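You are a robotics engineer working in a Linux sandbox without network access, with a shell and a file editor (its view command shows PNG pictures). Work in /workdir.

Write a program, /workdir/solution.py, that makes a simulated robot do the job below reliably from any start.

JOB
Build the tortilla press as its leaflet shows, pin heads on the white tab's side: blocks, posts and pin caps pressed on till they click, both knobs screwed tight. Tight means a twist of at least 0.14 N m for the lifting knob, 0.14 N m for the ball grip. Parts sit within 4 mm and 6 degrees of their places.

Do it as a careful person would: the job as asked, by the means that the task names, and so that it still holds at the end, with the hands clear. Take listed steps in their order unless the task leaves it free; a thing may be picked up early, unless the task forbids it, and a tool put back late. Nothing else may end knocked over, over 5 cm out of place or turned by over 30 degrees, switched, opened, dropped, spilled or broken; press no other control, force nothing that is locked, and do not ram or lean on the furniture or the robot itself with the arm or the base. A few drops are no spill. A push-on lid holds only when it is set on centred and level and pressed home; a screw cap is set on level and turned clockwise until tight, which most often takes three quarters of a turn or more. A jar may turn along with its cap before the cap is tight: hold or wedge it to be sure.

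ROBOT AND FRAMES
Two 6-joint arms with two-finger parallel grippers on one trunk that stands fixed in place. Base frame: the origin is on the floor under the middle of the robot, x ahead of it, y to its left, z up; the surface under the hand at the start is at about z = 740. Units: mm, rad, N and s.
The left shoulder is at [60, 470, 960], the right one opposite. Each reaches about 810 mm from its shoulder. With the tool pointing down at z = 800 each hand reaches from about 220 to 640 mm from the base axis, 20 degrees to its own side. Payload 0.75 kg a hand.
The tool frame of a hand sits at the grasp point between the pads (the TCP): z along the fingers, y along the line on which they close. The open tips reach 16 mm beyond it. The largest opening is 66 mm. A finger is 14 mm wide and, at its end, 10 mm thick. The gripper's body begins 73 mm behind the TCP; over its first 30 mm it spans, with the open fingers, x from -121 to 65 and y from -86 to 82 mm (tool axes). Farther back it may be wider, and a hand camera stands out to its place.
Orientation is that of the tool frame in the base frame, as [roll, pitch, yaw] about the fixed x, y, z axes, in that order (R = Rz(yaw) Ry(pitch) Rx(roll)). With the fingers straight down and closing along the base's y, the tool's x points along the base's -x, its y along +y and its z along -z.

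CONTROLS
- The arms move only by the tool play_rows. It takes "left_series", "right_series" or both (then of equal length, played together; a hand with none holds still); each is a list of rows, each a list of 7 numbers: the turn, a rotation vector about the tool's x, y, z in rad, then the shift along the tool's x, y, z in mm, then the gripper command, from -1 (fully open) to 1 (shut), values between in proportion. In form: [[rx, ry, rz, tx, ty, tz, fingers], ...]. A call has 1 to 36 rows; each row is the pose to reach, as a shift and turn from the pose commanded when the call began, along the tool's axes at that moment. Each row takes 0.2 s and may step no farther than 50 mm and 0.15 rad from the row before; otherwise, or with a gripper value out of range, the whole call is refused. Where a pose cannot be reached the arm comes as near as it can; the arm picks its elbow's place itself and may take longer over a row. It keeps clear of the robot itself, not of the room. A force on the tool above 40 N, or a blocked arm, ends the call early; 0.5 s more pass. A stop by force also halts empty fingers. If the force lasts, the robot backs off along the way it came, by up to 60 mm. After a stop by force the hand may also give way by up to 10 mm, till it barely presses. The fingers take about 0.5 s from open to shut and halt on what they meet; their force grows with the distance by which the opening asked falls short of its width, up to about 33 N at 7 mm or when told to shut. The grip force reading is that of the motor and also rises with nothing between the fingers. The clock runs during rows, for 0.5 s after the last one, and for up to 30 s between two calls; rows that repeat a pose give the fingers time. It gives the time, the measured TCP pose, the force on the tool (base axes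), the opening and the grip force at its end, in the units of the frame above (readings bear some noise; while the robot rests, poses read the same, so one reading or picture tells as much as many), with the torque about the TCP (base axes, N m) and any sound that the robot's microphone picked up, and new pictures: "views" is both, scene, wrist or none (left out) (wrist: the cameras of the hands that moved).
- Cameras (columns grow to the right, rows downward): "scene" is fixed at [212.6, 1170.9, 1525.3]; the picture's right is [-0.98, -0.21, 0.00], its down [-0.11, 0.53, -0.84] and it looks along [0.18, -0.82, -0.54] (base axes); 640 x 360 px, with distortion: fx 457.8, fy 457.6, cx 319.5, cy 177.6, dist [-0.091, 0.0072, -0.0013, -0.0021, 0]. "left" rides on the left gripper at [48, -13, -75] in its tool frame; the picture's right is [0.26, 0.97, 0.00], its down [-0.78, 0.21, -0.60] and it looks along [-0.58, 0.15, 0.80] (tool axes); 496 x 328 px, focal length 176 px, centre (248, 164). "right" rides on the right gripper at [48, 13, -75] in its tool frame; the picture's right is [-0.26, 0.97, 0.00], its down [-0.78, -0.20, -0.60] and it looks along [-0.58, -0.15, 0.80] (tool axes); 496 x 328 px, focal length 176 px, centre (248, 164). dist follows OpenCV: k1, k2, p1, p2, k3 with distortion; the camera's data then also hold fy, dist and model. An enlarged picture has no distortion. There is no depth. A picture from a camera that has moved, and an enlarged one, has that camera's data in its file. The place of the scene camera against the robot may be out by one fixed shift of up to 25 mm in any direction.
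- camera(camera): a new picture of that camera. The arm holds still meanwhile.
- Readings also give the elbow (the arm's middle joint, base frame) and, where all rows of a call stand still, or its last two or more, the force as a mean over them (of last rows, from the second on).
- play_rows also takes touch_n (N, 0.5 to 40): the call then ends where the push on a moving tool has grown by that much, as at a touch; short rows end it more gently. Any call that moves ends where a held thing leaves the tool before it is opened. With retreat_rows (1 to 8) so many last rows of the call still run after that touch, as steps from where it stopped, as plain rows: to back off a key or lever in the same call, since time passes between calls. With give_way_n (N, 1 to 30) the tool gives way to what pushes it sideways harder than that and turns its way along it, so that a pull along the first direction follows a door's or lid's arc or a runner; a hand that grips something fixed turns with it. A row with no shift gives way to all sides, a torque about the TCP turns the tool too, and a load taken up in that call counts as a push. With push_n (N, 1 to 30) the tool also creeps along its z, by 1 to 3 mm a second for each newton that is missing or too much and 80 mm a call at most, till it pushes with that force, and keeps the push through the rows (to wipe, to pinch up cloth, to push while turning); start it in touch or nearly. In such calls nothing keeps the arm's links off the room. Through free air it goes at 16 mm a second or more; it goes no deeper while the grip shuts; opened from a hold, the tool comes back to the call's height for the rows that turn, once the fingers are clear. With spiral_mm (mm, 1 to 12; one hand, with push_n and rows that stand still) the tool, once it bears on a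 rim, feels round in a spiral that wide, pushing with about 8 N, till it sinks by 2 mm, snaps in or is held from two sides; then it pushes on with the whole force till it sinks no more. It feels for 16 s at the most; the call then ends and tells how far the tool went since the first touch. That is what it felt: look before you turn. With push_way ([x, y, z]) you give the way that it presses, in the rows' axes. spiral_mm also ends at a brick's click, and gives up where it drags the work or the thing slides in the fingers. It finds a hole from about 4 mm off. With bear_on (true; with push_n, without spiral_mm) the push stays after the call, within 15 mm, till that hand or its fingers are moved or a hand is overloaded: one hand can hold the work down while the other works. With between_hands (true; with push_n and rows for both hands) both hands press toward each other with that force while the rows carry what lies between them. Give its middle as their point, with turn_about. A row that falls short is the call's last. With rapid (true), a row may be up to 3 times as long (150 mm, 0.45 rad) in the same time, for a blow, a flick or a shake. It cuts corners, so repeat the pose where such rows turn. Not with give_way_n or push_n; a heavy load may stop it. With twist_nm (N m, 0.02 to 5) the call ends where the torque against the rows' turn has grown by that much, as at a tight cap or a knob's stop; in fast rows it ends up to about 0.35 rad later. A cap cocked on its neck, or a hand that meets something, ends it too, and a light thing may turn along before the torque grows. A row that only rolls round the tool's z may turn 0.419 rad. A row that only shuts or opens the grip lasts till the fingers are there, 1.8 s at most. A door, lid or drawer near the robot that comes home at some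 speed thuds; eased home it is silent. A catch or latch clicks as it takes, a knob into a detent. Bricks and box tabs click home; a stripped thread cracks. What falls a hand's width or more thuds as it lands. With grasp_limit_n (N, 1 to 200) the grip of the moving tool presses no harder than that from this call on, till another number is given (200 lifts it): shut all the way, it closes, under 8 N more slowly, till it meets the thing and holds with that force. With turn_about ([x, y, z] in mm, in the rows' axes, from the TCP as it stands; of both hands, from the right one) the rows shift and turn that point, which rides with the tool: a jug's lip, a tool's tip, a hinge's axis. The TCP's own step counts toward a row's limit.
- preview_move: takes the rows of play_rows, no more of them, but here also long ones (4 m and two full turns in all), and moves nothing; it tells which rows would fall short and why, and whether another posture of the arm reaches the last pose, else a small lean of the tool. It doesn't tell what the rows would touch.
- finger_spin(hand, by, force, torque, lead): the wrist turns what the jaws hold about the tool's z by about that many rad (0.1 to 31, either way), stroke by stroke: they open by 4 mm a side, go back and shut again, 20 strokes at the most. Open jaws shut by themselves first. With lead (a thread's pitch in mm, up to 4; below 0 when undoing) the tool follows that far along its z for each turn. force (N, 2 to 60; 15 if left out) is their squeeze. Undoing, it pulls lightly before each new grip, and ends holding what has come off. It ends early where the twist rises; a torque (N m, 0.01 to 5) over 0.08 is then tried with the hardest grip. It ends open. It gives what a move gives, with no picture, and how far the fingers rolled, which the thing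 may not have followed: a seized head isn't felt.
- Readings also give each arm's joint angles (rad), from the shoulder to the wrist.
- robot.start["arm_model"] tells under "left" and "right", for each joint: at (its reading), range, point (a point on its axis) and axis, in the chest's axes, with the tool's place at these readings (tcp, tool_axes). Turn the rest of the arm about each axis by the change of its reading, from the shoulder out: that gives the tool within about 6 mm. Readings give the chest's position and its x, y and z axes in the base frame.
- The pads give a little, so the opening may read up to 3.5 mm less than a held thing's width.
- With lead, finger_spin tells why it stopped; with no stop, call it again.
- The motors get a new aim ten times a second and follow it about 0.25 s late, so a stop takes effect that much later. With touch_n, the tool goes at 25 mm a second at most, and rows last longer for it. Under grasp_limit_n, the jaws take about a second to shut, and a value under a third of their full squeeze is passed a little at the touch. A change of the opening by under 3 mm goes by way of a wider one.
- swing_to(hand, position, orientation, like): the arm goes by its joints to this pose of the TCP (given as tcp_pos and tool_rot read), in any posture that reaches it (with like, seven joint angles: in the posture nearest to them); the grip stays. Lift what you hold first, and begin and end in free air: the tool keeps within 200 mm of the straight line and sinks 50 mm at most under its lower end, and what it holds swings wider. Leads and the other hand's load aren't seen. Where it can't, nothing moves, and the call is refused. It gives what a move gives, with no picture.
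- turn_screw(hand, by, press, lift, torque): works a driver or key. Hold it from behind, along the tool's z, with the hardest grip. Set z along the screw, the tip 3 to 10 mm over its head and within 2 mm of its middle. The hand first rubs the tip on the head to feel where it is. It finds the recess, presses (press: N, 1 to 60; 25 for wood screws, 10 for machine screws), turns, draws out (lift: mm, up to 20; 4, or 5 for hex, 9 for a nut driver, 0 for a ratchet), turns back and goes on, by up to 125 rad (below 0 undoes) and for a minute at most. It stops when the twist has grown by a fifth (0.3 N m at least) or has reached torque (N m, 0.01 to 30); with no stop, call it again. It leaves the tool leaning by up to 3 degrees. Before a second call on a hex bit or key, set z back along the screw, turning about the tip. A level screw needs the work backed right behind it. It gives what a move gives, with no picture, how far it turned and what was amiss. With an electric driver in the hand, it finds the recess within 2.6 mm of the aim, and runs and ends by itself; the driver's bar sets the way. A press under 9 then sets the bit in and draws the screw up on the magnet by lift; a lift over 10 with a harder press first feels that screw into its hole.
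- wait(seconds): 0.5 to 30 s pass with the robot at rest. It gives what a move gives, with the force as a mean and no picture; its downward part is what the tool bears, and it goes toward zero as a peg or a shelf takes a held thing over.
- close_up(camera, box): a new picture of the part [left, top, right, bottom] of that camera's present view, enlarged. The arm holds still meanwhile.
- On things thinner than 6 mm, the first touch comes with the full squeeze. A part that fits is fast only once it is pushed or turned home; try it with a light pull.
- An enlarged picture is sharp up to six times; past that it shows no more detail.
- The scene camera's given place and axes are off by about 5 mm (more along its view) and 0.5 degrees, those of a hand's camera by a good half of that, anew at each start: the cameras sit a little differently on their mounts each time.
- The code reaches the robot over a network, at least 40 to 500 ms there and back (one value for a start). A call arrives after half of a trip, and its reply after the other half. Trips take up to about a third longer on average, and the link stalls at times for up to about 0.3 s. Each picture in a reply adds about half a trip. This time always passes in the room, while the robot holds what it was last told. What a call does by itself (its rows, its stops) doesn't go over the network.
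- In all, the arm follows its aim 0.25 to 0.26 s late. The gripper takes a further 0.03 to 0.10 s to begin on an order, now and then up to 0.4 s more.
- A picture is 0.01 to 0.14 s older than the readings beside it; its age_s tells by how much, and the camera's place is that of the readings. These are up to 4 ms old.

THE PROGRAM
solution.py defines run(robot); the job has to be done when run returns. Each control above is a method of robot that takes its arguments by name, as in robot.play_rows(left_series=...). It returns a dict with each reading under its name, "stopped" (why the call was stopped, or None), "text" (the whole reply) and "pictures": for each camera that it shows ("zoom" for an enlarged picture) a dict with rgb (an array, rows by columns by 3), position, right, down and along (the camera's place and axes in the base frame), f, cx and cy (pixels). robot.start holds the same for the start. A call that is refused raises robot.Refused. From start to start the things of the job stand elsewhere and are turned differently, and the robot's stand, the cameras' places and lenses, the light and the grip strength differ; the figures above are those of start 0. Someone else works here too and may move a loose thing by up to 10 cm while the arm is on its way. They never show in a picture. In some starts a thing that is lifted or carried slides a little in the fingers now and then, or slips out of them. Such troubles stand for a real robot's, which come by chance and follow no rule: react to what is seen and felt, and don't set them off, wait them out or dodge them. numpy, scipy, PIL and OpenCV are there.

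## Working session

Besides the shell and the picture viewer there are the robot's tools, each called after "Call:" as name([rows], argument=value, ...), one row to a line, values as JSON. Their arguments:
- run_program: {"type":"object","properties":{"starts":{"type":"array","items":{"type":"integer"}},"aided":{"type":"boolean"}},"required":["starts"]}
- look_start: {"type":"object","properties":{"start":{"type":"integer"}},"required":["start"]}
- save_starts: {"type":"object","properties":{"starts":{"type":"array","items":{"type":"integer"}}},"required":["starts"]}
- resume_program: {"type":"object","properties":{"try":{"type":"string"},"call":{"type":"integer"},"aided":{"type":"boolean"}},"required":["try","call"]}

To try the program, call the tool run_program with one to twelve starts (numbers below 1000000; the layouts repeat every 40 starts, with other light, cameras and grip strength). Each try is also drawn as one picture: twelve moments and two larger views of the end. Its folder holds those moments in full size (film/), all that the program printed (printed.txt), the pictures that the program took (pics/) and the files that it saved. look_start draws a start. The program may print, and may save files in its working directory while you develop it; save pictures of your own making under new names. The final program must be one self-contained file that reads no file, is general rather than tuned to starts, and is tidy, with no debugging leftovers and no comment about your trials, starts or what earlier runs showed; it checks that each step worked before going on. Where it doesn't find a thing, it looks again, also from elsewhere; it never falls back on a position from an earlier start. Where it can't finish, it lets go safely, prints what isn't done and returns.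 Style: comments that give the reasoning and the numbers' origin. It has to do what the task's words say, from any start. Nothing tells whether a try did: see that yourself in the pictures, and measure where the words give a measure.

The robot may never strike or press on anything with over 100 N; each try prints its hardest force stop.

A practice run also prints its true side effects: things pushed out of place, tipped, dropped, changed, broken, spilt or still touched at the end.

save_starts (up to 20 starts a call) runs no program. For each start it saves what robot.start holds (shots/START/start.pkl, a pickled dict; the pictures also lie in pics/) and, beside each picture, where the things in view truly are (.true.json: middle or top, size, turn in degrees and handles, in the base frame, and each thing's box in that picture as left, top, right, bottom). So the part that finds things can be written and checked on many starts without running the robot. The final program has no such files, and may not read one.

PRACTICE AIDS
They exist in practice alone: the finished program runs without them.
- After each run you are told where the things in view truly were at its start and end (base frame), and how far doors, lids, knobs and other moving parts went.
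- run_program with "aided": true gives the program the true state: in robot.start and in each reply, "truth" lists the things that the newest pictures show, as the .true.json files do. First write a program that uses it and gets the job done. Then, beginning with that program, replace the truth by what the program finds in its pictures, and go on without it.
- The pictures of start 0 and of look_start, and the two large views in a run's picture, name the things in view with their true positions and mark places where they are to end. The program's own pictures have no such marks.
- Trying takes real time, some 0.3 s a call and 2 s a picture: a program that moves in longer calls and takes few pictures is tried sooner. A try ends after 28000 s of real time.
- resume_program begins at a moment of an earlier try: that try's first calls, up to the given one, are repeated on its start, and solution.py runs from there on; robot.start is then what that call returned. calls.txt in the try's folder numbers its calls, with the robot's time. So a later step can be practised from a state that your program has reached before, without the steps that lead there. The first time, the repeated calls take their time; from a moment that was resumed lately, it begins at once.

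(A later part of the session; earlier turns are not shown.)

```bash
cd /workdir; cat src/h_skills.py
```

```text
# ----------------------------------------------------------------------------------------------
# Handling the parts
# ----------------------------------------------------------------------------------------------
TWIST = 0.26     # 0.14 N m is asked for; the reading includes up to 0.07 N m of the wrist's friction
SQUEEZE = 7.0    # in N, on the press while it is slid


class Fitting:
    """A held part on its way into a seat on a host. It meets the host lead_in mm before it is home,
    with its nose (a point of its own). inward is the way in, in the seat's axes."""

    def __init__(self, arm, host, seat, lead_in, nose=(0, 0, 0), inward=-Z):
        self.arm, self.part, self.host, self.seat = arm, arm.held, host, seat
        self.lead_in, self.own_nose, self.inward, self.aside = lead_in, np.array(nose, float), inward, np.zeros(2)
        arm.fitting = self

    @property
    def way(self):
        return (self.host.pose @ self.seat)[:3, :3] @ self.inward

    @property
    def nose(self):
        return apply(self.part.place.value, self.own_nose)

    def tool(self, short):
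        return self.host.pose @ self.seat @ shift(*(np.r_[self.aside, 0] - short * self.inward)) @ inv(self.part.place.value)

    def miss(self):
        return apply(inv(self.host.pose @ self.seat) @ self.part.pose, self.own_nose) - self.own_nose

    def short(self):
        return -self.miss() @ self.inward


def lay(part, pose):
    """The plate, the lever or the disc lies level in its seat, within some mm of a pose on the press."""
    seat = HINGED[part.kind].seat if part.kind in HINGED else DISC_SEAT
    off = inv(seat) @ pose
    part.place.reset(seat @ frame(rot(yaw_of(off) * Z), (*off[:2, 3], 0)), spread_of([2, 2, 0.2], [0.1, 0.1, 1.5]))


class Hands:
    def __init__(self, world):
        self.world, self.planner = world, Planner(world)

    def go(self, arm, goal, alone=True):
        if alone:
            self.world.park(self.world.other(arm))
        self.world.travel(arm, goal)

    def rise(self, arm, height=50):
        arm.glide(arm.raised(arm.pose, arm.pose[2, 3] + height))

    def spot(self, arm, part):
        for shifts, degrees in ((0, 0), (3, 3)):
            part.loosen([shifts, shifts, 0], [0, 0, degrees])
            if self.world.see(arm, part):
                return
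        raise Trouble(f"the {part.kind} is not where it was", lost=part)

    # Taking and leaving
    def come_down(self, arm, guide, tool, opening, width):
        """Brings the open fingers down round something of a width. The tool's pose is given in the
        frame of a thing that the camera goes by."""
        def above(lift):
            return moved(guide.pose @ tool, lift * Z)

        look = self.see_work if guide.kind == "base" else self.spot
        arm.opening = opening
        self.go(arm, above(55))
        if guide.holder:
            self.see_work(arm, guide.holder)
        look(arm, guide)
        # The fingertips wait above all that they might brush while the hand is lined up.
        narrow, obstacles = hand(round(max(width - 12, 0))), self.world.obstacles()
        clear = next((lift for lift in range(15, 55, 4) if gap_between(narrow, above(lift), obstacles, 5) >= 5), 55)
        arm.close_in(above(clear), -Z, 3.0)
        look(arm, guide)
        arm.close_in(above(clear), -Z, 1.2)
        arm.glide(above(0))

    def straddle(self, part, take):
        """Gives the tool's pose in the part's frame."""
        hold = inv(part.pose) @ take.pose @ take.grip.pose
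        self.come_down(take.arm, part, hold, take.grip.opening, take.grip.width)
        return hold

    def grasp(self, part, take):
        """Shuts the fingers on a part where it stands."""
        arm, grip, hold = take.arm, take.grip, self.straddle(part, take)
        arm.set_fingers(0, grasp_limit_n=200)
        if not -4.5 < arm.gap - grip.width < 2:
            raise Trouble(f"the fingers missed the {part.kind}", lost=part)
        arm.held, arm.hold, arm.taken_from = part, hold @ inv(grip.pose) @ grip.square.pose, part.holder
        part.ride_on(arm)
        if grip is not grip.square:
            part.place.reset(inv(arm.hold), carried(spread_of(2, 2), inv(arm.hold @ shift(z=PINCH))))
        # The pads centre the part and square it to their faces.
        at_pads = arm.hold @ shift(z=PINCH)
        part.place.loosen(carried(spread_of([0.7, 3, 0.5], [5, 2, 8]), inv(at_pads)))
        pose, rates = part.place.value @ at_pads, carry(at_pads) @ part.place.rates
        self.world.belief.observe(rates[[1, 3, 5]], own_difference(pose, shift(z=PINCH))[[1, 3, 5]], [0.3, 0.8 * DEG, 0.8 * DEG])

    def pick(self, part, take):
        self.grasp(part, take)
        take.arm.load = part
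        self.rise(take.arm, 30)
        self.check_load(take.arm)

    def see_load(self, arm):
        """Parts slide along the pads and swing between them, now and then by much."""
        world, part, pads = self.world, arm.held, shift(z=PINCH)

        def slack(shifts, degrees):
            spread = carried(spread_of([shifts, 0.1, shifts], [0.2, degrees, 0.2]), inv(pads) @ part.place.value)
            # The lever is carried level, so it doesn't slide lengthwise, and its ends hardly show.
            scale = np.r_[0.1 if part.kind == "lever" else 1, np.ones(5)]
            return spread * np.outer(scale, scale)

        for shifts, degrees in ((0.5, 1.5), (4, 10)):
            part.place.loosen(slack(shifts, degrees))
            if world.see(arm, part):
                return True
        down = -arm.pose[2, :3] * [1, 0, 1]
        places = [shift(*drop * down) @ pads @ turn(degrees * DEG * Y) @ inv(pads) @ inv(arm.hold)
                  for drop in (0, 10, 22) for degrees in (0, 25, -25, 55, -55, 85, -85)]
        picture = arm.shoot(np.vstack([apply(arm.pose @ place, part.shape.corners) for place in places]), 5)
        guesses = [(arm.pose @ place, slack(4, 10) + spread_of(0.5, 0.3)) for place in places]
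        _, fit = world.best_of(arm, part, part.shape, picture, guesses)
        if fit.support < least_support(part.kind):
            return False
        part.place.reset(arm.mount.value @ fit.pose, spread_of(1, 2))
        return world.see(arm, part)

    def check_load(self, arm):
        if not self.see_load(arm):
            raise Trouble(f"the {arm.held.kind} can't be seen in the fingers")
        slip = own_difference(shift(z=PINCH), arm.held.place.value @ arm.hold @ shift(z=PINCH))
        if np.linalg.norm(slip[:3]) > 9 or abs(slip[4]) > 15 * DEG:
            raise Trouble(f"the {arm.held.kind} has slid in the fingers")

    def let_go(self, arm, holder=None, room=8):
        arm.held.ride_on(holder)
        arm.held = arm.load = None
        arm.set_fingers(arm.gap + room)

    def fetch(self, part, host, puts):
        """Gets a part into a hand that can do one of these puts. Gives the hand, and the seat on
        the host as the part is turned."""
        seats = [inv(host.pose) @ put.pose for put in puts]
        for stops in range(6):
            cost, take, put, direct = self.planner.plan(part, puts, RELAY * (1 + stops))
            if np.isinf(cost):
                raise Trouble(f"no hand can take the {part.kind} to its place")
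            alike = inv(take.pose) @ part.pose
            self.pick(part, take)
            if direct:
                return take.arm, seats[puts.index(put)] @ alike
            self.set_down(take.arm, put.pose @ alike)
        raise Trouble(f"the {part.kind} didn't get to the right hand")

    def set_down(self, arm, goal):
        part, planned = arm.load, arm.load.place.value

        def tool(above):
            return moved(goal, above * Z) @ inv(part.place.value)

        self.go(arm, tool(25))
        self.see_load(arm)
        if np.linalg.norm(own_difference(inv(planned), inv(part.place.value)) * [1, 1, 1, 40, 40, 40]) > 10:
            raise Trouble(f"the {part.kind} has slid in the fingers")
        arm.close_in(tool(8), -Z, 3.0)
        arm.glide(tool(-1), 25)
        self.let_go(arm, room=12)
        self.rise(arm, 55)
        part.place.reset(moved(goal, (part.pose - goal)[:3, 3] * [1, 1, 0]), 0 * np.eye(6))
        part.loosen([4, 4, 1], [1, 1, 4])
        self.spot(arm, part)

    def move_aside(self, part, shun):
        take = cheapest(self.planner.takes(part))
        if take.arm is None:
            raise Trouble(f"no hand can take the {part.kind} out of the way")
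        self.pick(part, take)
        self.set_down(take.arm, self.planner.aside(take.arm, shun))

    def withdraw(self, arm):
        """After some trouble: takes a load back out of its seat, lets go of anything else, and rises."""
        fitting = arm.fitting
        if arm.load:
            if fitting and fitting.part is arm.load and np.linalg.norm(fitting.miss()) < fitting.lead_in + 10:
                arm.glide(moved(arm.pose, min(fitting.short() - fitting.lead_in - 10, 0) * fitting.way), 30)
        elif arm.held:
            self.let_go(arm, arm.taken_from)
        elif arm.opening < arm.gap - EMPTY:
            arm.set_fingers(arm.gap + 8)
        arm.fitting = None
        if arm.pose[2, 3] < TABLE + 150:
            self.rise(arm, 25 if arm.load else 60)

    # Fitting
    def see_work(self, arm, host, touched=False):
        """The press slides under 3 N, so after a touch it may stand anywhere near its old place."""
        if host.holder:
            self.see_work(arm, host.holder, touched)
        for shifts, degrees in ((1.5, 0.7) if touched else (0, 0), (5, 2.5), (12, 6))[:2 if host.holder else 3]:
            host.loosen([shifts, shifts, 0], [0, 0, degrees])
            # The load may hide nearly all of it.
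            if self.world.see(arm, host) or self.world.in_sight(arm, host) < 100:
                return
        raise Trouble(f"the {host.kind} is not where it was", lost=host)

    def look_at(self, fitting, touched=False):
        self.see_work(fitting.arm, fitting.host, touched)
        self.check_load(fitting.arm)

    def line_up(self, fitting, above=25):
        """Carries the load to the mouth of its seat, looking at both on the way."""
        self.go(fitting.arm, moved(fitting.tool(fitting.lead_in + 8), above * Z))
        self.look_at(fitting)
        fitting.arm.close_in(fitting.tool(fitting.lead_in + 8), fitting.way, 2.5)
        self.look_at(fitting)

    def rub(self, fitting, shorts, sways):
        """Moves the load through some depths, swayed to the sides, so that it drops off a rim."""
        aside, path = fitting.aside, []
        for short, sway in zip(shorts, sways):
            fitting.aside = aside + sway
            path.append(fitting.arm.solve(fitting.tool(short)))
        fitting.aside = aside
        fitting.arm.follow(path + 2 * [fitting.arm.solve(fitting.tool(shorts[-1]))])

    def enter(self, fitting, depth, play=(1.2, 1.2), sway=0.0):
        """Tries the mouth till the load goes some mm in. It fits within play mm to either side of
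        a place that is known to about 1 mm. Each miss makes the places round it less likely."""
        arm, start = fitting.arm, fitting.aside
        places = np.array(list(itertools.product(np.arange(-3.5, 3.6, 0.5), repeat=2)))

        def fits(place):
            return np.exp(-0.5 * (((places - place) / play) ** 2).sum(1))

        def inside():
            return fitting.short() < fitting.lead_in - depth / 2

        odds = 1 / (1 + (places ** 2).sum(1) / 3) ** 2.5
        for _ in range(12):
            fitting.aside = start + max(places, key=lambda place: odds @ fits(place))
            arm.close_in(fitting.tool(fitting.lead_in + 3), fitting.way, 0.9, fitting.nose, tries=4)
            if sway:
                self.rub(fitting, fitting.lead_in + np.linspace(1, 1 - depth, 17), ring(sway, 16, 0, 4 * np.pi)[:, :2] * [0, 1])
            for more in (0, 1):
                arm.glide(fitting.tool(fitting.lead_in - depth - more), 20)
                if inside():
                    break
            tried = fitting.miss()[:2] - start
            self.see_work(arm, fitting.host, touched=True)
            # A pin is best seen while its tip is free.
            if fitting.part.kind not in PIN_LENGTH:
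                self.check_load(arm)
            if inside():
                fitting.aside = (fitting.aside + start + tried) / 2
                return
            odds *= 1 - 0.85 * fits(tried)
            arm.glide(fitting.tool(fitting.lead_in + 5))
            self.look_at(fitting)
        raise Trouble(f"the {fitting.part.kind} doesn't go in")

    def lay_down(self, fitting):
        """Lowers the plate or the lever into its seat, and inches its hole into line with the others."""
        arm, fitting.aside = fitting.arm, np.zeros(2)
        arm.glide(fitting.tool(-1.5), 20)
        for _ in range(2):
            self.see_work(arm, fitting.host, touched=True)
            off = fitting.miss()[0]
            if abs(off) < 0.9:
                break
            arm.creep(fitting.tool(-1.5), -np.sign(off) * (fitting.host.pose @ fitting.seat)[:3, 0], fitting.nose)
        self.leave(fitting)

    def leave(self, fitting):
        self.let_go(fitting.arm, fitting.host)
        self.inspect(fitting.arm, fitting.part, fitting.part.place.value)

    def inspect(self, arm, part, pose):
        """Looks from above, past the open fingers, at a part that was left in a pose on the press."""
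        lay(part, pose)
        self.rise(arm)
        arm.opening = OPEN
        self.rise(arm)
        self.see_work(arm, part.holder, touched=True)
        self.spot(arm, part)

    def centre(self, part, take, slide):
        """Brings the fingers down where they would hold the plate or the lever if it lay straight.
        Shut lightly, they swing it there. Then they slide it along the press by so many mm."""
        arm, grip, base, seat = take.arm, take.grip, part.holder, HINGED[part.kind].seat
        along, across, _ = apply(inv(seat) @ part.place.value, grip.pose[:3, 3]) - grip.pose[:3, 3]
        self.come_down(arm, base, seat @ shift(along) @ grip.pose, min(grip.opening + 2 * abs(across), OPEN), grip.width)
        arm.set_fingers(0, grasp_limit_n=12)
        if abs(arm.gap - grip.width) > 4:
            raise Trouble(f"the fingers missed the {part.kind}", lost=part)
        if slide:
            arm.creep(moved(arm.pose, slide * base.pose[:3, 0]), np.sign(slide) * base.pose[:3, 0])
        arm.set_fingers(arm.gap + 10, grasp_limit_n=200)
        self.inspect(arm, part, seat @ shift(along + slide))

    def reach(self, prod, host, way, alone=True):
        """Brings the shut fingers to 5 mm before the place where a prod bears on a part of the
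        host. Gives the poses of the tool for so many mm past that touch."""
        arm, tool = prod.arm, inv(host.pose) @ prod.pose @ prod.grip.pose

        def past(distance):
            return host.pose @ moved(tool, distance * way)

        arm.opening = 0.0
        self.go(arm, moved(past(-12), 30 * Z), alone)
        self.see_work(arm, host)
        arm.close_in(past(-12), host.pose[:3, :3] @ way, 3.0)
        self.see_work(arm, host)
        arm.close_in(past(-5), host.pose[:3, :3] @ way, 1.5)
        return past

    def slide(self, base, prods, way):
        """Takes the press through some poses on the table, squeezed by its ends between both hands.
        It slides under about 6 N."""
        arms, tools = [prod.arm for prod in prods], [prod.grip.pose for prod in prods]
        inwards = [-np.sign(tool[0, 3]) * X for tool in tools]
        for prod, inward in zip(prods, inwards):
            self.reach(prod, base, inward, alone=prod is prods[0])

        def play(poses, pasts, forces):
            """Each hand leans towards the other, so that the squeeze doesn't turn the press."""
            moves = {}
            for arm, tool, other, inward in zip(arms, tools, tools[::-1], inwards):
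                path = [arm.solve(pose @ moved(tool, past * inward)) for pose, past in zip(poses, pasts)]
                towards = unit((other - tool)[:3, 3] * [1, 1, 0])
                moves[arm] = arm.commands(path, [force * pose[:3, :3] @ towards for pose, force in zip(poses, forces)])
            self.world.link.play(moves)

        # Steps of 5 mm, at the hands too.
        poses = [base.pose]
        for goal in way[[12, -1]]:
            step = difference(poses[-1], goal)
            count = int((np.linalg.norm(step[:3]) + 130 * abs(step[5])) / 5) + 1
            poses += [between(poses[-1], goal, (k + 1) / count) for k in range(count)]
        try:
            play(8 * poses[:1], (-4, -3, -2, -1, 0, 0, 0, 0), (0, 0, 0, 0, 2, 4, SQUEEZE, SQUEEZE))
            # The faces are where the hands have met them.
            tools = [moved(tool, inward * ((inv(base.pose) @ arm.pose - tool)[:3, 3] @ inward))
                     for arm, tool, inward in zip(arms, tools, inwards)]
            for k in range(1, len(poses), 36):
                play(poses[k:k + 36], 36 * [0], 36 * [SQUEEZE])
        finally:
            own, there = (np.array([pose[:3, 3] for pose in pair]) for pair in (tools, [arm.pose for arm in arms]))
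            R = rot((np.arctan2(*(own[1] - own[0])[:2]) - np.arctan2(*(there[1] - there[0])[:2])) * Z)
            base.place.value = frame(R, np.r_[(there.mean(0) - R @ own.mean(0))[:2], base.pose[2, 3]])
            base.loosen([4, 4, 0], [0, 0, 2])
            tools = [inv(base.pose) @ arm.pose for arm in arms]
            play(7 * [base.pose], (0, 0, 0, -3, -7, -11, -12), (4, 2, 0, 0, 0, 0, 0))
        for arm in arms:
            self.rise(arm, 90)

    def screw(self, part):
        """Turns a knob that stands on its stud clockwise till it is tight, stroke by stroke."""
        take, half = self.planner.stroke(part)
        arm, height = take.arm, part.place.value[2, 3] - STUDS[part.kind][2]
        hold = self.straddle(part, take)
        axis, middle, turned = (part.pose @ hold)[:3, 3], arm.command, 0.0

        def roll(opening, squeeze, angle, step, **options):
            """The first row lasts till the fingers are there."""
            arm.opening, start = opening, own_difference(middle, arm.command)[5]
            angles = np.linspace(start, angle, int(abs(angle - start) / step) + 2)
            arm.play([arm.command] * 2 + [middle @ turn(a * Z) for a in angles], grasp_limit_n=squeeze, **options)
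            if not opening and abs(arm.gap - take.grip.width) > 4:
                raise Trouble(f"the fingers missed the {part.kind}", lost=part)
            return own_difference(middle, Posture(arm, arm.q).tool)[5]

        def tighten():
            """Small steps with the hardest grip, for as long as the twist says that the knob is down."""
            twists = [0.0]
            for angle in np.arange(0.06 - half, half, 0.03):
                arm.opening = 0.0
                arm.play([arm.command] + [middle @ turn(angle * Z)] * 2, grasp_limit_n=200)
                twists.append(arm.twist)
                # Where the pads slip before that much, a long pull at nearly as much will do.
                if sum(twists[-2:]) / 2 >= TWIST or len(twists) > 12 and min(twists[-12:]) >= TWIST - 0.05:
                    return True
                if len(twists) > 4 and max(twists[-4:]) < 0.11:
                    return False
            return False

        # Running down, the grip is light, so that it slips before the thread can come to harm.
        resisted = False
        while turned < 2 * np.pi * (THREAD + 4) / PITCH:
            # The hand sinks with the knob, and is drawn back to the axis that friction takes it from.
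            sunk = min(turned * PITCH / (2 * np.pi), max(height, 0))
            roll(take.grip.width + 9, 200, -half, 0.4)
            middle = moved(middle, np.clip(0.5 * (axis - sunk * Z - arm.pose[:3, 3]), -1.5, 1.5))
            if resisted:
                resisted, turned = False, turned + 0.3
                if tighten():
                    arm.set_fingers(take.grip.width + 9)
                    return arm
            else:
                angle = roll(0.0, 240 / take.grip.width, half, 0.28, twist_nm=0.1)
                turned += angle + half
                resisted = arm.twist > 0.12 or angle < half - 0.15 or turned > 2 * np.pi * (height + 1) / PITCH
        raise Trouble(f"the {part.kind} doesn't get tight")
```

```bash
cd /workdir; cat src/k_job.py
```

```text
# ----------------------------------------------------------------------------------------------
# The job, in the leaflet's order
# ----------------------------------------------------------------------------------------------
class Job:
    def __init__(self, robot):
        self.world = World(robot)
        self.hands, self.finder, self.link = Hands(self.world), Finder(self.world), self.world.link
        self.planner, self.base = self.hands.planner, self.finder.base
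        # The parts that have clicked home, by their seat; pins that are home and knobs that are tight.
        self.uprights, self.caps, self.fast = {}, {}, set()
        self.surveyed, self.straight, self.upset, self.lost = False, False, False, []

    def to_do(self):
        """The steps that are not done yet: what each is called, its method and its arguments."""
        steps = [(self.surveyed, "find the parts", self.survey)]
        steps += [(k in self.uprights, f"press {kind} {k % 2 + 1} on", self.upright, k) for k, (kind, _) in enumerate(UPRIGHT_SEATS)]
        steps += [(self.fitted("disc"), "lay the disc in", self.disc),
                  (self.fitted("plate"), "lay the plate on", self.plate),
                  (self.fitted("long pin") in self.fast, "push the long pin in", self.pin, "plate"),
                  (self.fitted("knob") in self.fast, "screw the lifting knob tight", self.knob, "knob", "plate"),
                  (self.fitted("lever"), "lay the lever between the posts", self.lever),
                  (self.fitted("short pin") in self.fast, "push the short pin in", self.pin, "lever")]
        steps += [(len(self.caps) > k, f"press cap {k + 1} on", self.cap) for k in range(2)]
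        steps += [(self.fitted("ball") in self.fast, "screw the ball grip tight", self.knob, "ball", "lever"),
                  (self.straight and not self.clicks_short(), "set plate and lever straight", self.finish)]
        return [step for done, *step in steps if not done]

    def run(self):
        failures = collections.Counter()
        while self.to_do():
            name, step, *arguments = self.to_do()[0]
            if failures[name] >= 8:
                break
            try:
                if self.upset:
                    self.recover()
                elif self.clicks_short():
                    self.press_again()
                else:
                    step(*arguments)
            except Exception as trouble:
                print(f"{name}: {trouble}")
                failures[name] += 1
                self.upset, lost = True, getattr(trouble, "lost", None)
                self.lost += [lost] * (lost not in (None, *self.lost))

    def stand_clear(self):
        for arm in sorted(self.world.arms, key=lambda arm: arm.pose[2, 3]):
            try:
                self.hands.withdraw(arm)
                if arm.load:
                    self.hands.set_down(arm, self.planner.aside(arm, []))
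                self.world.park(arm)
            except Exception as trouble:
                print(f"clearing the {arm.side} hand: {trouble}")

    def survey(self):
        self.finder.survey()
        self.surveyed = True

    # Getting over troubles
    def recover(self):
        """Frees both hands and finds out where everything is now."""
        world, hands = self.world, self.hands
        for arm in world.arms:
            hands.withdraw(arm)
        for arm in world.arms:
            if arm.load:
                hands.see_load(arm)
                # What isn't where it was may be anywhere within 100 mm.
                hands.set_down(arm, self.planner.aside(arm, [(thing.middle, thing.shape.reach + 100) for thing in self.lost]))
        while self.lost:
            thing = self.lost[0]
            if thing in world.things and not self.pinned(thing) and not self.look_again(thing):
                self.fast.discard(thing)
                self.finder.lose(thing)
            self.lost.pop(0)
        if self.surveyed:
            self.finder.search(fallen=True)
            self.review()
        self.upset = False

    def look_again(self, thing):
        """Whether a thing shows near its old place from some other side. What was dropped may lie
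        any way, and is searched for anew."""
        lowest = apply(thing.pose, thing.shape.corners)[:, 2].min()
        for heading in (0, 110, -110) if thing.holder or lowest < TABLE + 5 else ():
            arm = self.world.overlook(thing.middle, 130 + thing.shape.reach, self.world.arms, heading)
            thing.loosen([3, 3, 1], [0.5, 0.5, 3])
            if arm and thing.holder:
                self.hands.see_work(arm, thing.holder, touched=True)
            if arm and self.world.see(arm, thing):
                return True
            if not thing.holder:
                break
        return False

    def review(self):
        """Looks at the press from above, and at how plate and lever lie on it."""
        arm = self.world.overlook(self.base.middle + 30 * Z, 240, self.world.arms)
        if arm is None:
            raise Trouble("no camera gets above the press")
        self.hands.see_work(arm, self.base, touched=True)
        for part in filter(None, map(self.fitted, HINGED)):
            # They can swing by about 3 degrees. Pinned, one that doesn't show is taken to be askew.
            seat, hole, *_ = HINGED[part.kind]
            swung = [seat @ shift(*hole) @ turn(degrees * DEG * Z) @ shift(*-hole) for degrees in (0, 3, -3)]
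            for pose in [part.place.value] + swung:
                lay(part, pose)
                if self.world.see(arm, part):
                    break
            else:
                if not self.pinned(part):
                    raise Trouble(f"the {part.kind} is not where it was", lost=part)
        return arm

    def clicks_short(self):
        return self.link.snaps - self.link.pops < len(self.uprights) + len(self.caps)

    def mount(self):
        """Blocks and posts count as pieces of the base, and help to find it."""
        self.base.shape = SHAPES["base"]
        for part in self.uprights.values():
            self.base.shape = self.base.shape.joined(part.shape, part.place.value)

    def press_again(self):
        """Something has popped loose. The posts come first: a knock has most leverage on them."""
        hands, world = self.hands, self.world
        for k in 2 * sorted(self.uprights, reverse=True):
            part, seat, arm = self.uprights[k], self.uprights[k].place.value, self.review()
            self.uprights.pop(k)
            self.mount()
            part.place.reset(seat, spread_of([0.5, 0.5, 3], 2))
            if not world.see(arm, part) and world.in_sight(arm, part) > 120:
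                world.things.append(part)
                raise Trouble(f"a {part.kind} has come off", lost=part)
            part.place.reset(seat, 0 * np.eye(6))
            self.uprights[k] = part
            self.mount()
            prod = self.planner.prod(part, part.pose, world.arms)
            past, before = hands.reach(prod, self.base, -Z), self.link.snaps
            # The hand presses with nearly 4 N for each mm.
            for distance in (1, 3.5, 6, 8):
                if self.link.snaps == before and prod.arm.force[2] < 25:
                    prod.arm.glide(past(distance), 20)
            hands.rise(prod.arm)
            if not self.clicks_short():
                return
        # All four are down, so the sound was not theirs.
        print("something popped, but no block or post is loose")
        self.link.pops = self.link.snaps - len(self.uprights) - len(self.caps)

    # The parts
    def loose(self, kind):
        """The parts of a kind that are not on the press yet, the nearest first."""
        parts = [part for part in self.world.all(kind) if part.root is not self.base]
        return sorted(parts, key=lambda part: np.linalg.norm(part.middle - self.base.middle))

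    def fitted(self, kind):
        return next((part for part in self.world.all(kind) if part.root is self.base), None)

    def pinned(self, part):
        return part.kind in HINGED and self.fitted(HINGED[part.kind].pin) in self.fast

    def bring(self, kind, host, seat):
        part = self.loose(kind)[0]
        return self.hands.fetch(part, host, self.planner.puts(part, host.pose @ seat, 40 * Z))

    def offset(self, kind, point):
        """How far a point of the plate or the lever is from its place."""
        return apply(inv(HINGED[kind].seat) @ self.fitted(kind).place.value, point) - point

    # Steps 2 to 4, and 7
    def upright(self, k):
        hands, base, (kind, seat) = self.hands, self.base, UPRIGHT_SEATS[k]
        arm, seat = self.bring(kind, base, seat)
        fitting, before = Fitting(arm, base, seat, DOWEL), self.link.snaps
        hands.line_up(fitting)
        try:
            hands.enter(fitting, 6)
            for short in (0, -2, -4, -6, -9):
                if self.link.snaps == before:
                    arm.glide(fitting.tool(short), 20)
        finally:
            if self.link.snaps > before and arm.load:
                self.world.things.remove(fitting.part)
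                self.uprights[k], fitting.part.holder, arm.held, arm.load = fitting.part, base, None, None
                fitting.part.place.reset(seat, 0 * np.eye(6))
                self.mount()
        if k not in self.uprights:
            raise Trouble(f"the {kind} doesn't click home")
        arm.set_fingers(arm.gap + 8)
        hands.rise(arm)

    def disc(self):
        hands, base = self.hands, self.base
        arm, seat = self.bring("disc", base, DISC_SEAT)
        fitting = Fitting(arm, base, seat, 3)
        hands.line_up(fitting)
        arm.close_in(fitting.tool(7), fitting.way, 0.9, fitting.nose, tries=4)
        arm.glide(fitting.tool(-1), 20)
        # The recess is only 1.3 mm wider than the disc: rubbed round in it, the disc drops in.
        hands.rub(fitting, 9 * [-1.5], ring(2.2, 8)[:, :2])
        hands.leave(fitting)
        if np.linalg.norm(fitting.miss()[:2]) > 2.5:
            fitting.part.ride_on(None)
            raise Trouble("the disc is not in its recess")

    def plate(self):
        hands, base = self.hands, self.base
        arm, seat = self.bring("plate", base, PLATE_SEAT)
        # The plate's back edge is only 4 mm from the blocks, so it comes down farther from them.
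        fitting = Fitting(arm, base, seat, 24, HINGED["plate"].hole)
        fitting.aside = np.array([-14.0, 0])
        hands.line_up(fitting, 45)
        fitting.aside = np.array([-1.5, 0])
        hands.enter(fitting, 8, (3, 1.5), sway=2.5)
        hands.lay_down(fitting)

    def lever(self):
        hands, base = self.hands, self.base
        self.straighten("plate", 2.5)
        arm, seat = self.bring("lever", base, LEVER_SEAT)
        fitting = Fitting(arm, base, seat, 25, HINGED["lever"].hole)
        hands.line_up(fitting)
        hands.enter(fitting, 10, (3, 1))
        hands.lay_down(fitting)

    def straighten(self, kind, across, along=np.inf):
        """Brings the tail of the plate or the lever within so many mm of its place across the press,
        and its hole along the press. Fingers that are far from the hole set it straightest."""
        part, (_, hole, tail, _) = self.fitted(kind), HINGED[kind]
        for _ in range(3):
            off = self.offset(kind, hole)[0]
            if abs(off) < along and abs(self.offset(kind, tail)[1]) < across:
                return
            take = cheapest(Hold(take.cost - take.grip.cost / 2 + 200 / abs(take.grip.pose[0, 3] - hole[0]), take.arm, take.grip)
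                            for take in self.planner.takes(part))
            if take.arm is None:
                raise Trouble(f"no hand can take hold of the {kind}")
            self.hands.centre(part, take, -off * (abs(off) > along / 2))

    # Steps 5 and 8
    def pin(self, hinged):
        kind = HINGED[hinged].pin
        if not self.fitted(kind):
            # The pin's tip is chamfered by 1.3 mm and has 0.85 mm of play in each hole.
            self.straighten(hinged, 5, 1.6)
            self.thread(self.loose(kind)[0], self.offset(hinged, HINGED[hinged].hole)[0])
        if not self.clicks_short():
            self.push_home(self.fitted(kind))
            self.fast.add(self.fitted(kind))
            self.review()

    def thread(self, pin, offset):
        """Leads a pin through its three holes. Once its tip is in the last, a held pin binds, so it
        is let go 18 mm short of home. offset is how far the middle hole lies off along x."""
        hands, base, home, length, stop = self.hands, self.base, PIN_SEATS[pin.kind], PIN_LENGTH[pin.kind], 18
        puts = self.planner.puts(pin, base.pose @ home @ shift(z=-stop), (stop - length - 8) * base.pose[:3, 1])
        arm, seat = hands.fetch(pin, base, puts)
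        fitting = Fitting(arm, base, seat @ shift(z=stop), length, (0, 0, length), Z)
        hands.line_up(fitting)
        hands.enter(fitting, 8, (2, 2))
        aside, wiggles = fitting.aside, list(ring(1.8, 7, 0, 14 * np.pi / 3)[:, :2])
        middle, short = np.clip(offset, -0.8, 0.8) * seat[0, :2], fitting.short()

        def leave():
            pin.holder = base
            pin.place.reset(home @ shift(0, 0.8, -short), spread_of([0.5, 0.3, 2], [0.4, 0.5, 0.1]))

        try:
            while short > stop + 3 and not self.clicks_short():
                arm.glide(fitting.tool(max(short - 11, stop)), 20)
                hands.see_work(arm, base, touched=True)
                before, short = short, fitting.short()
                fitting.aside = (aside + middle) * short / length
                if short > max(before - 5, stop + 3) and not self.clicks_short():
                    if not wiggles:
                        raise Trouble(f"the {pin.kind} sticks")
                    fitting.aside = fitting.aside + wiggles.pop()
                    arm.glide(fitting.tool(short + 4), 20)
                    short = fitting.short()
        except Trouble:
            # A pin that slips from the fingers now stays in its holes.
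            if not arm.held:
                leave()
            raise
        if short > length - 24:
            raise Trouble(f"the {pin.kind} has knocked something loose")
        hands.let_go(arm, base, 6)
        leave()
        hands.rise(arm)

    def push_home(self, pin):
        hands, base, seat = self.hands, self.base, PIN_SEATS[pin.kind]
        for _ in range(4):
            short = -(inv(seat) @ pin.place.value)[2, 3]
            prod = self.planner.prod(pin, base.pose @ seat, self.world.arms)
            prod.pose = prod.pose @ shift(z=-short)
            arm, past = prod.arm, hands.reach(prod, base, Y)
            arm.glide(past(short + 1.5), 20)
            arm.glide(past(short - 12))
            pin.place.reset(seat @ shift(0, 0.8, -1), spread_of([0.5, 0.3, 4], [0.4, 0.5, 0.1]))
            hands.rise(arm, 40)
            arm.opening = 50.0
            hands.rise(arm, 20)
            hands.see_work(arm, base, touched=True)
            if self.world.see(arm, pin) and (inv(seat) @ pin.place.value)[2, 3] > -2.5:
                return
        raise Trouble(f"the {pin.kind} doesn't go home")

    # Steps 6 and 10
    def knob(self, kind, hinged):
        hands, host, seat = self.hands, self.fitted(hinged), shift(*STUDS[kind])
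        if not self.fitted(kind):
            if kind == "ball":
                self.slide_press([Crowning(self.planner, self.loose(kind)[0])])
            else:
                # Askew, the plate would leave the fingers no room beside the posts.
                self.straighten(hinged, 3.5)
            arm, turned = self.bring(kind, host, seat)
            fitting = Fitting(arm, host, turned, STUD)
            hands.line_up(fitting)
            hands.enter(fitting, STUD - THREAD + 0.5)
            arm.glide(fitting.tool(THREAD - 1.5), 20)
            hands.let_go(arm, host, 9)
            fitting.part.place.reset(turned @ shift(z=THREAD), spread_of([0.4, 0.4, 1.5], [1.5, 1.5, 0.1]))
            hands.rise(arm)
            host.loosen([1, 1, 0], [0, 0, 1])
        part = self.fitted(kind)
        # Its height tells how far it has been turned, should that have been broken off.
        part.place.reset(shift(*STUDS[kind][:2], part.place.value[2, 3]), spread_of([0.3, 0.3, 2.5], 0.1))
        try:
            arm = hands.screw(part)
        finally:
            host.loosen([2, 2, 0], [0, 0, 2])
        part.place.reset(seat @ shift(z=1), spread_of([0.3, 0.3, 2.5], 0.1))
        hands.rise(arm)
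        hands.see_work(arm, host, touched=True)
        hands.spot(arm, part)
        if part.place.value[2, 3] > seat[2, 3] + 3:
            raise Trouble(f"the {kind} is stiff but not down")
        self.fast.add(part)
        self.review()

    # Step 9
    def slide_press(self, tasks):
        """Slides the press to where the hands can do the first of these tasks."""
        plan = self.planner.slide(self.base, tasks)
        if plan is None:
            return
        prods, way, hemmed_in = plan
        rims = np.vstack([apply(pose, PRESS_RIM[:, :3]) for pose in way])
        fingers_on_way = [(hand(0), pose @ prod.grip.pose) for pose in way for prod in prods]
        for part in self.loose("ball") + self.loose("cap"):
            room = min(self.world.distances([part])(rims).min(), gap_between(part.shape, part.pose, fingers_on_way, 15))
            if part in hemmed_in or room < 15 and not part.holder:
                self.hands.move_aside(part, [(pose[:3, 3], 185) for pose in way[::4]])
        for prod in prods:
            prod.pose = self.base.pose
        self.hands.slide(self.base, prods, way)
        self.review()

    def cap(self):
        hands, base, cap = self.hands, self.base, self.loose("cap")[0]
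        # Askew, they would leave the fingers no room beside the long pin's end.
        self.straighten("plate", 3.5)
        self.straighten("lever", 4.5)
        # The pin that lies best between the arms comes first.
        pins = sorted((self.fitted(kind) for kind in PIN_LENGTH if kind not in self.caps), key=lambda pin: abs(pin.middle[1]))
        tasks = [Capping(self.planner, pin, part) for pin, part in zip(pins, self.loose("cap"))]
        self.slide_press(tasks + [Crowning(self.planner, ball) for ball in self.loose("ball")])
        pin, kind, before = pins[0], pins[0].kind, self.link.snaps
        arm, seat = hands.fetch(cap, base, tasks[0].puts(base.pose))
        # The pin lies 0.8 mm under the holes' middle, and the cap goes 9 mm onto it.
        fitting = Fitting(arm, base, moved(seat, -0.8 * Z), 9)
        hands.line_up(fitting)
        prod = self.planner.prod(pin, base.pose @ PIN_SEATS[kind], [self.world.other(arm)], [(hand(21), fitting.tool(0))])
        backer, past = prod.arm, hands.reach(prod, base, Y, alone=False)
        try:
            backer.glide(past(0.5), 20)
            hands.enter(fitting, 5, (1.6, 1.6))
            # Both hands lean on the pin harder and harder. Till it clicks, the cap stands 4 mm farther
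            # out; the hands share that, so that neither cap nor head bears on the wood.
            ahead = -1.0
            for force in (4, 7, 10, 13, 16, 19, 22, 25, 28):
                if self.link.snaps > before:
                    break
                self.link.play({arm: arm.leaning(fitting.tool(1), force * fitting.way),
                                backer: backer.leaning(past(ahead), -force * fitting.way, yielding=True)})
                ahead += np.clip(2.5 - fitting.short(), 0, 2)
            self.link.play({each: each.leaning(each.pose, 0 * X, yielding=True) for each in (arm, backer)})
        finally:
            if self.link.snaps > before:
                self.caps[kind] = cap
                cap.holder, arm.held, arm.load = base, None, None
                cap.place.reset(fitting.seat, spread_of(0.7, 0.5))
                arm.set_fingers(arm.gap + 6)
            backer.glide(past(-14))
            hands.rise(backer)
        if kind not in self.caps:
            raise Trouble(f"the cap doesn't click onto the {kind}")
        hands.rise(arm)

    def finish(self):
        """Plate and lever can swing by some degrees on their pins. The lever lies on the plate, so
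        it is set straight last."""
        for kind in HINGED:
            self.review()
            self.straighten(kind, 2.5)
        self.review()
        for kind in HINGED:
            if abs(self.offset(kind, HINGED[kind].tail)[1]) > 3.5:
                raise Trouble(f"the {kind} doesn't stay straight")
        self.straight = True


def run(robot):
    job = Job(robot)
    try:
        job.run()
    finally:
        job.stand_clear()
    if job.link.cracked:
        print("Something cracked on the way.")
    print("Not done: " + "; ".join(name for name, *_ in job.to_do()) if job.to_do() else "The tortilla press is built.")
```

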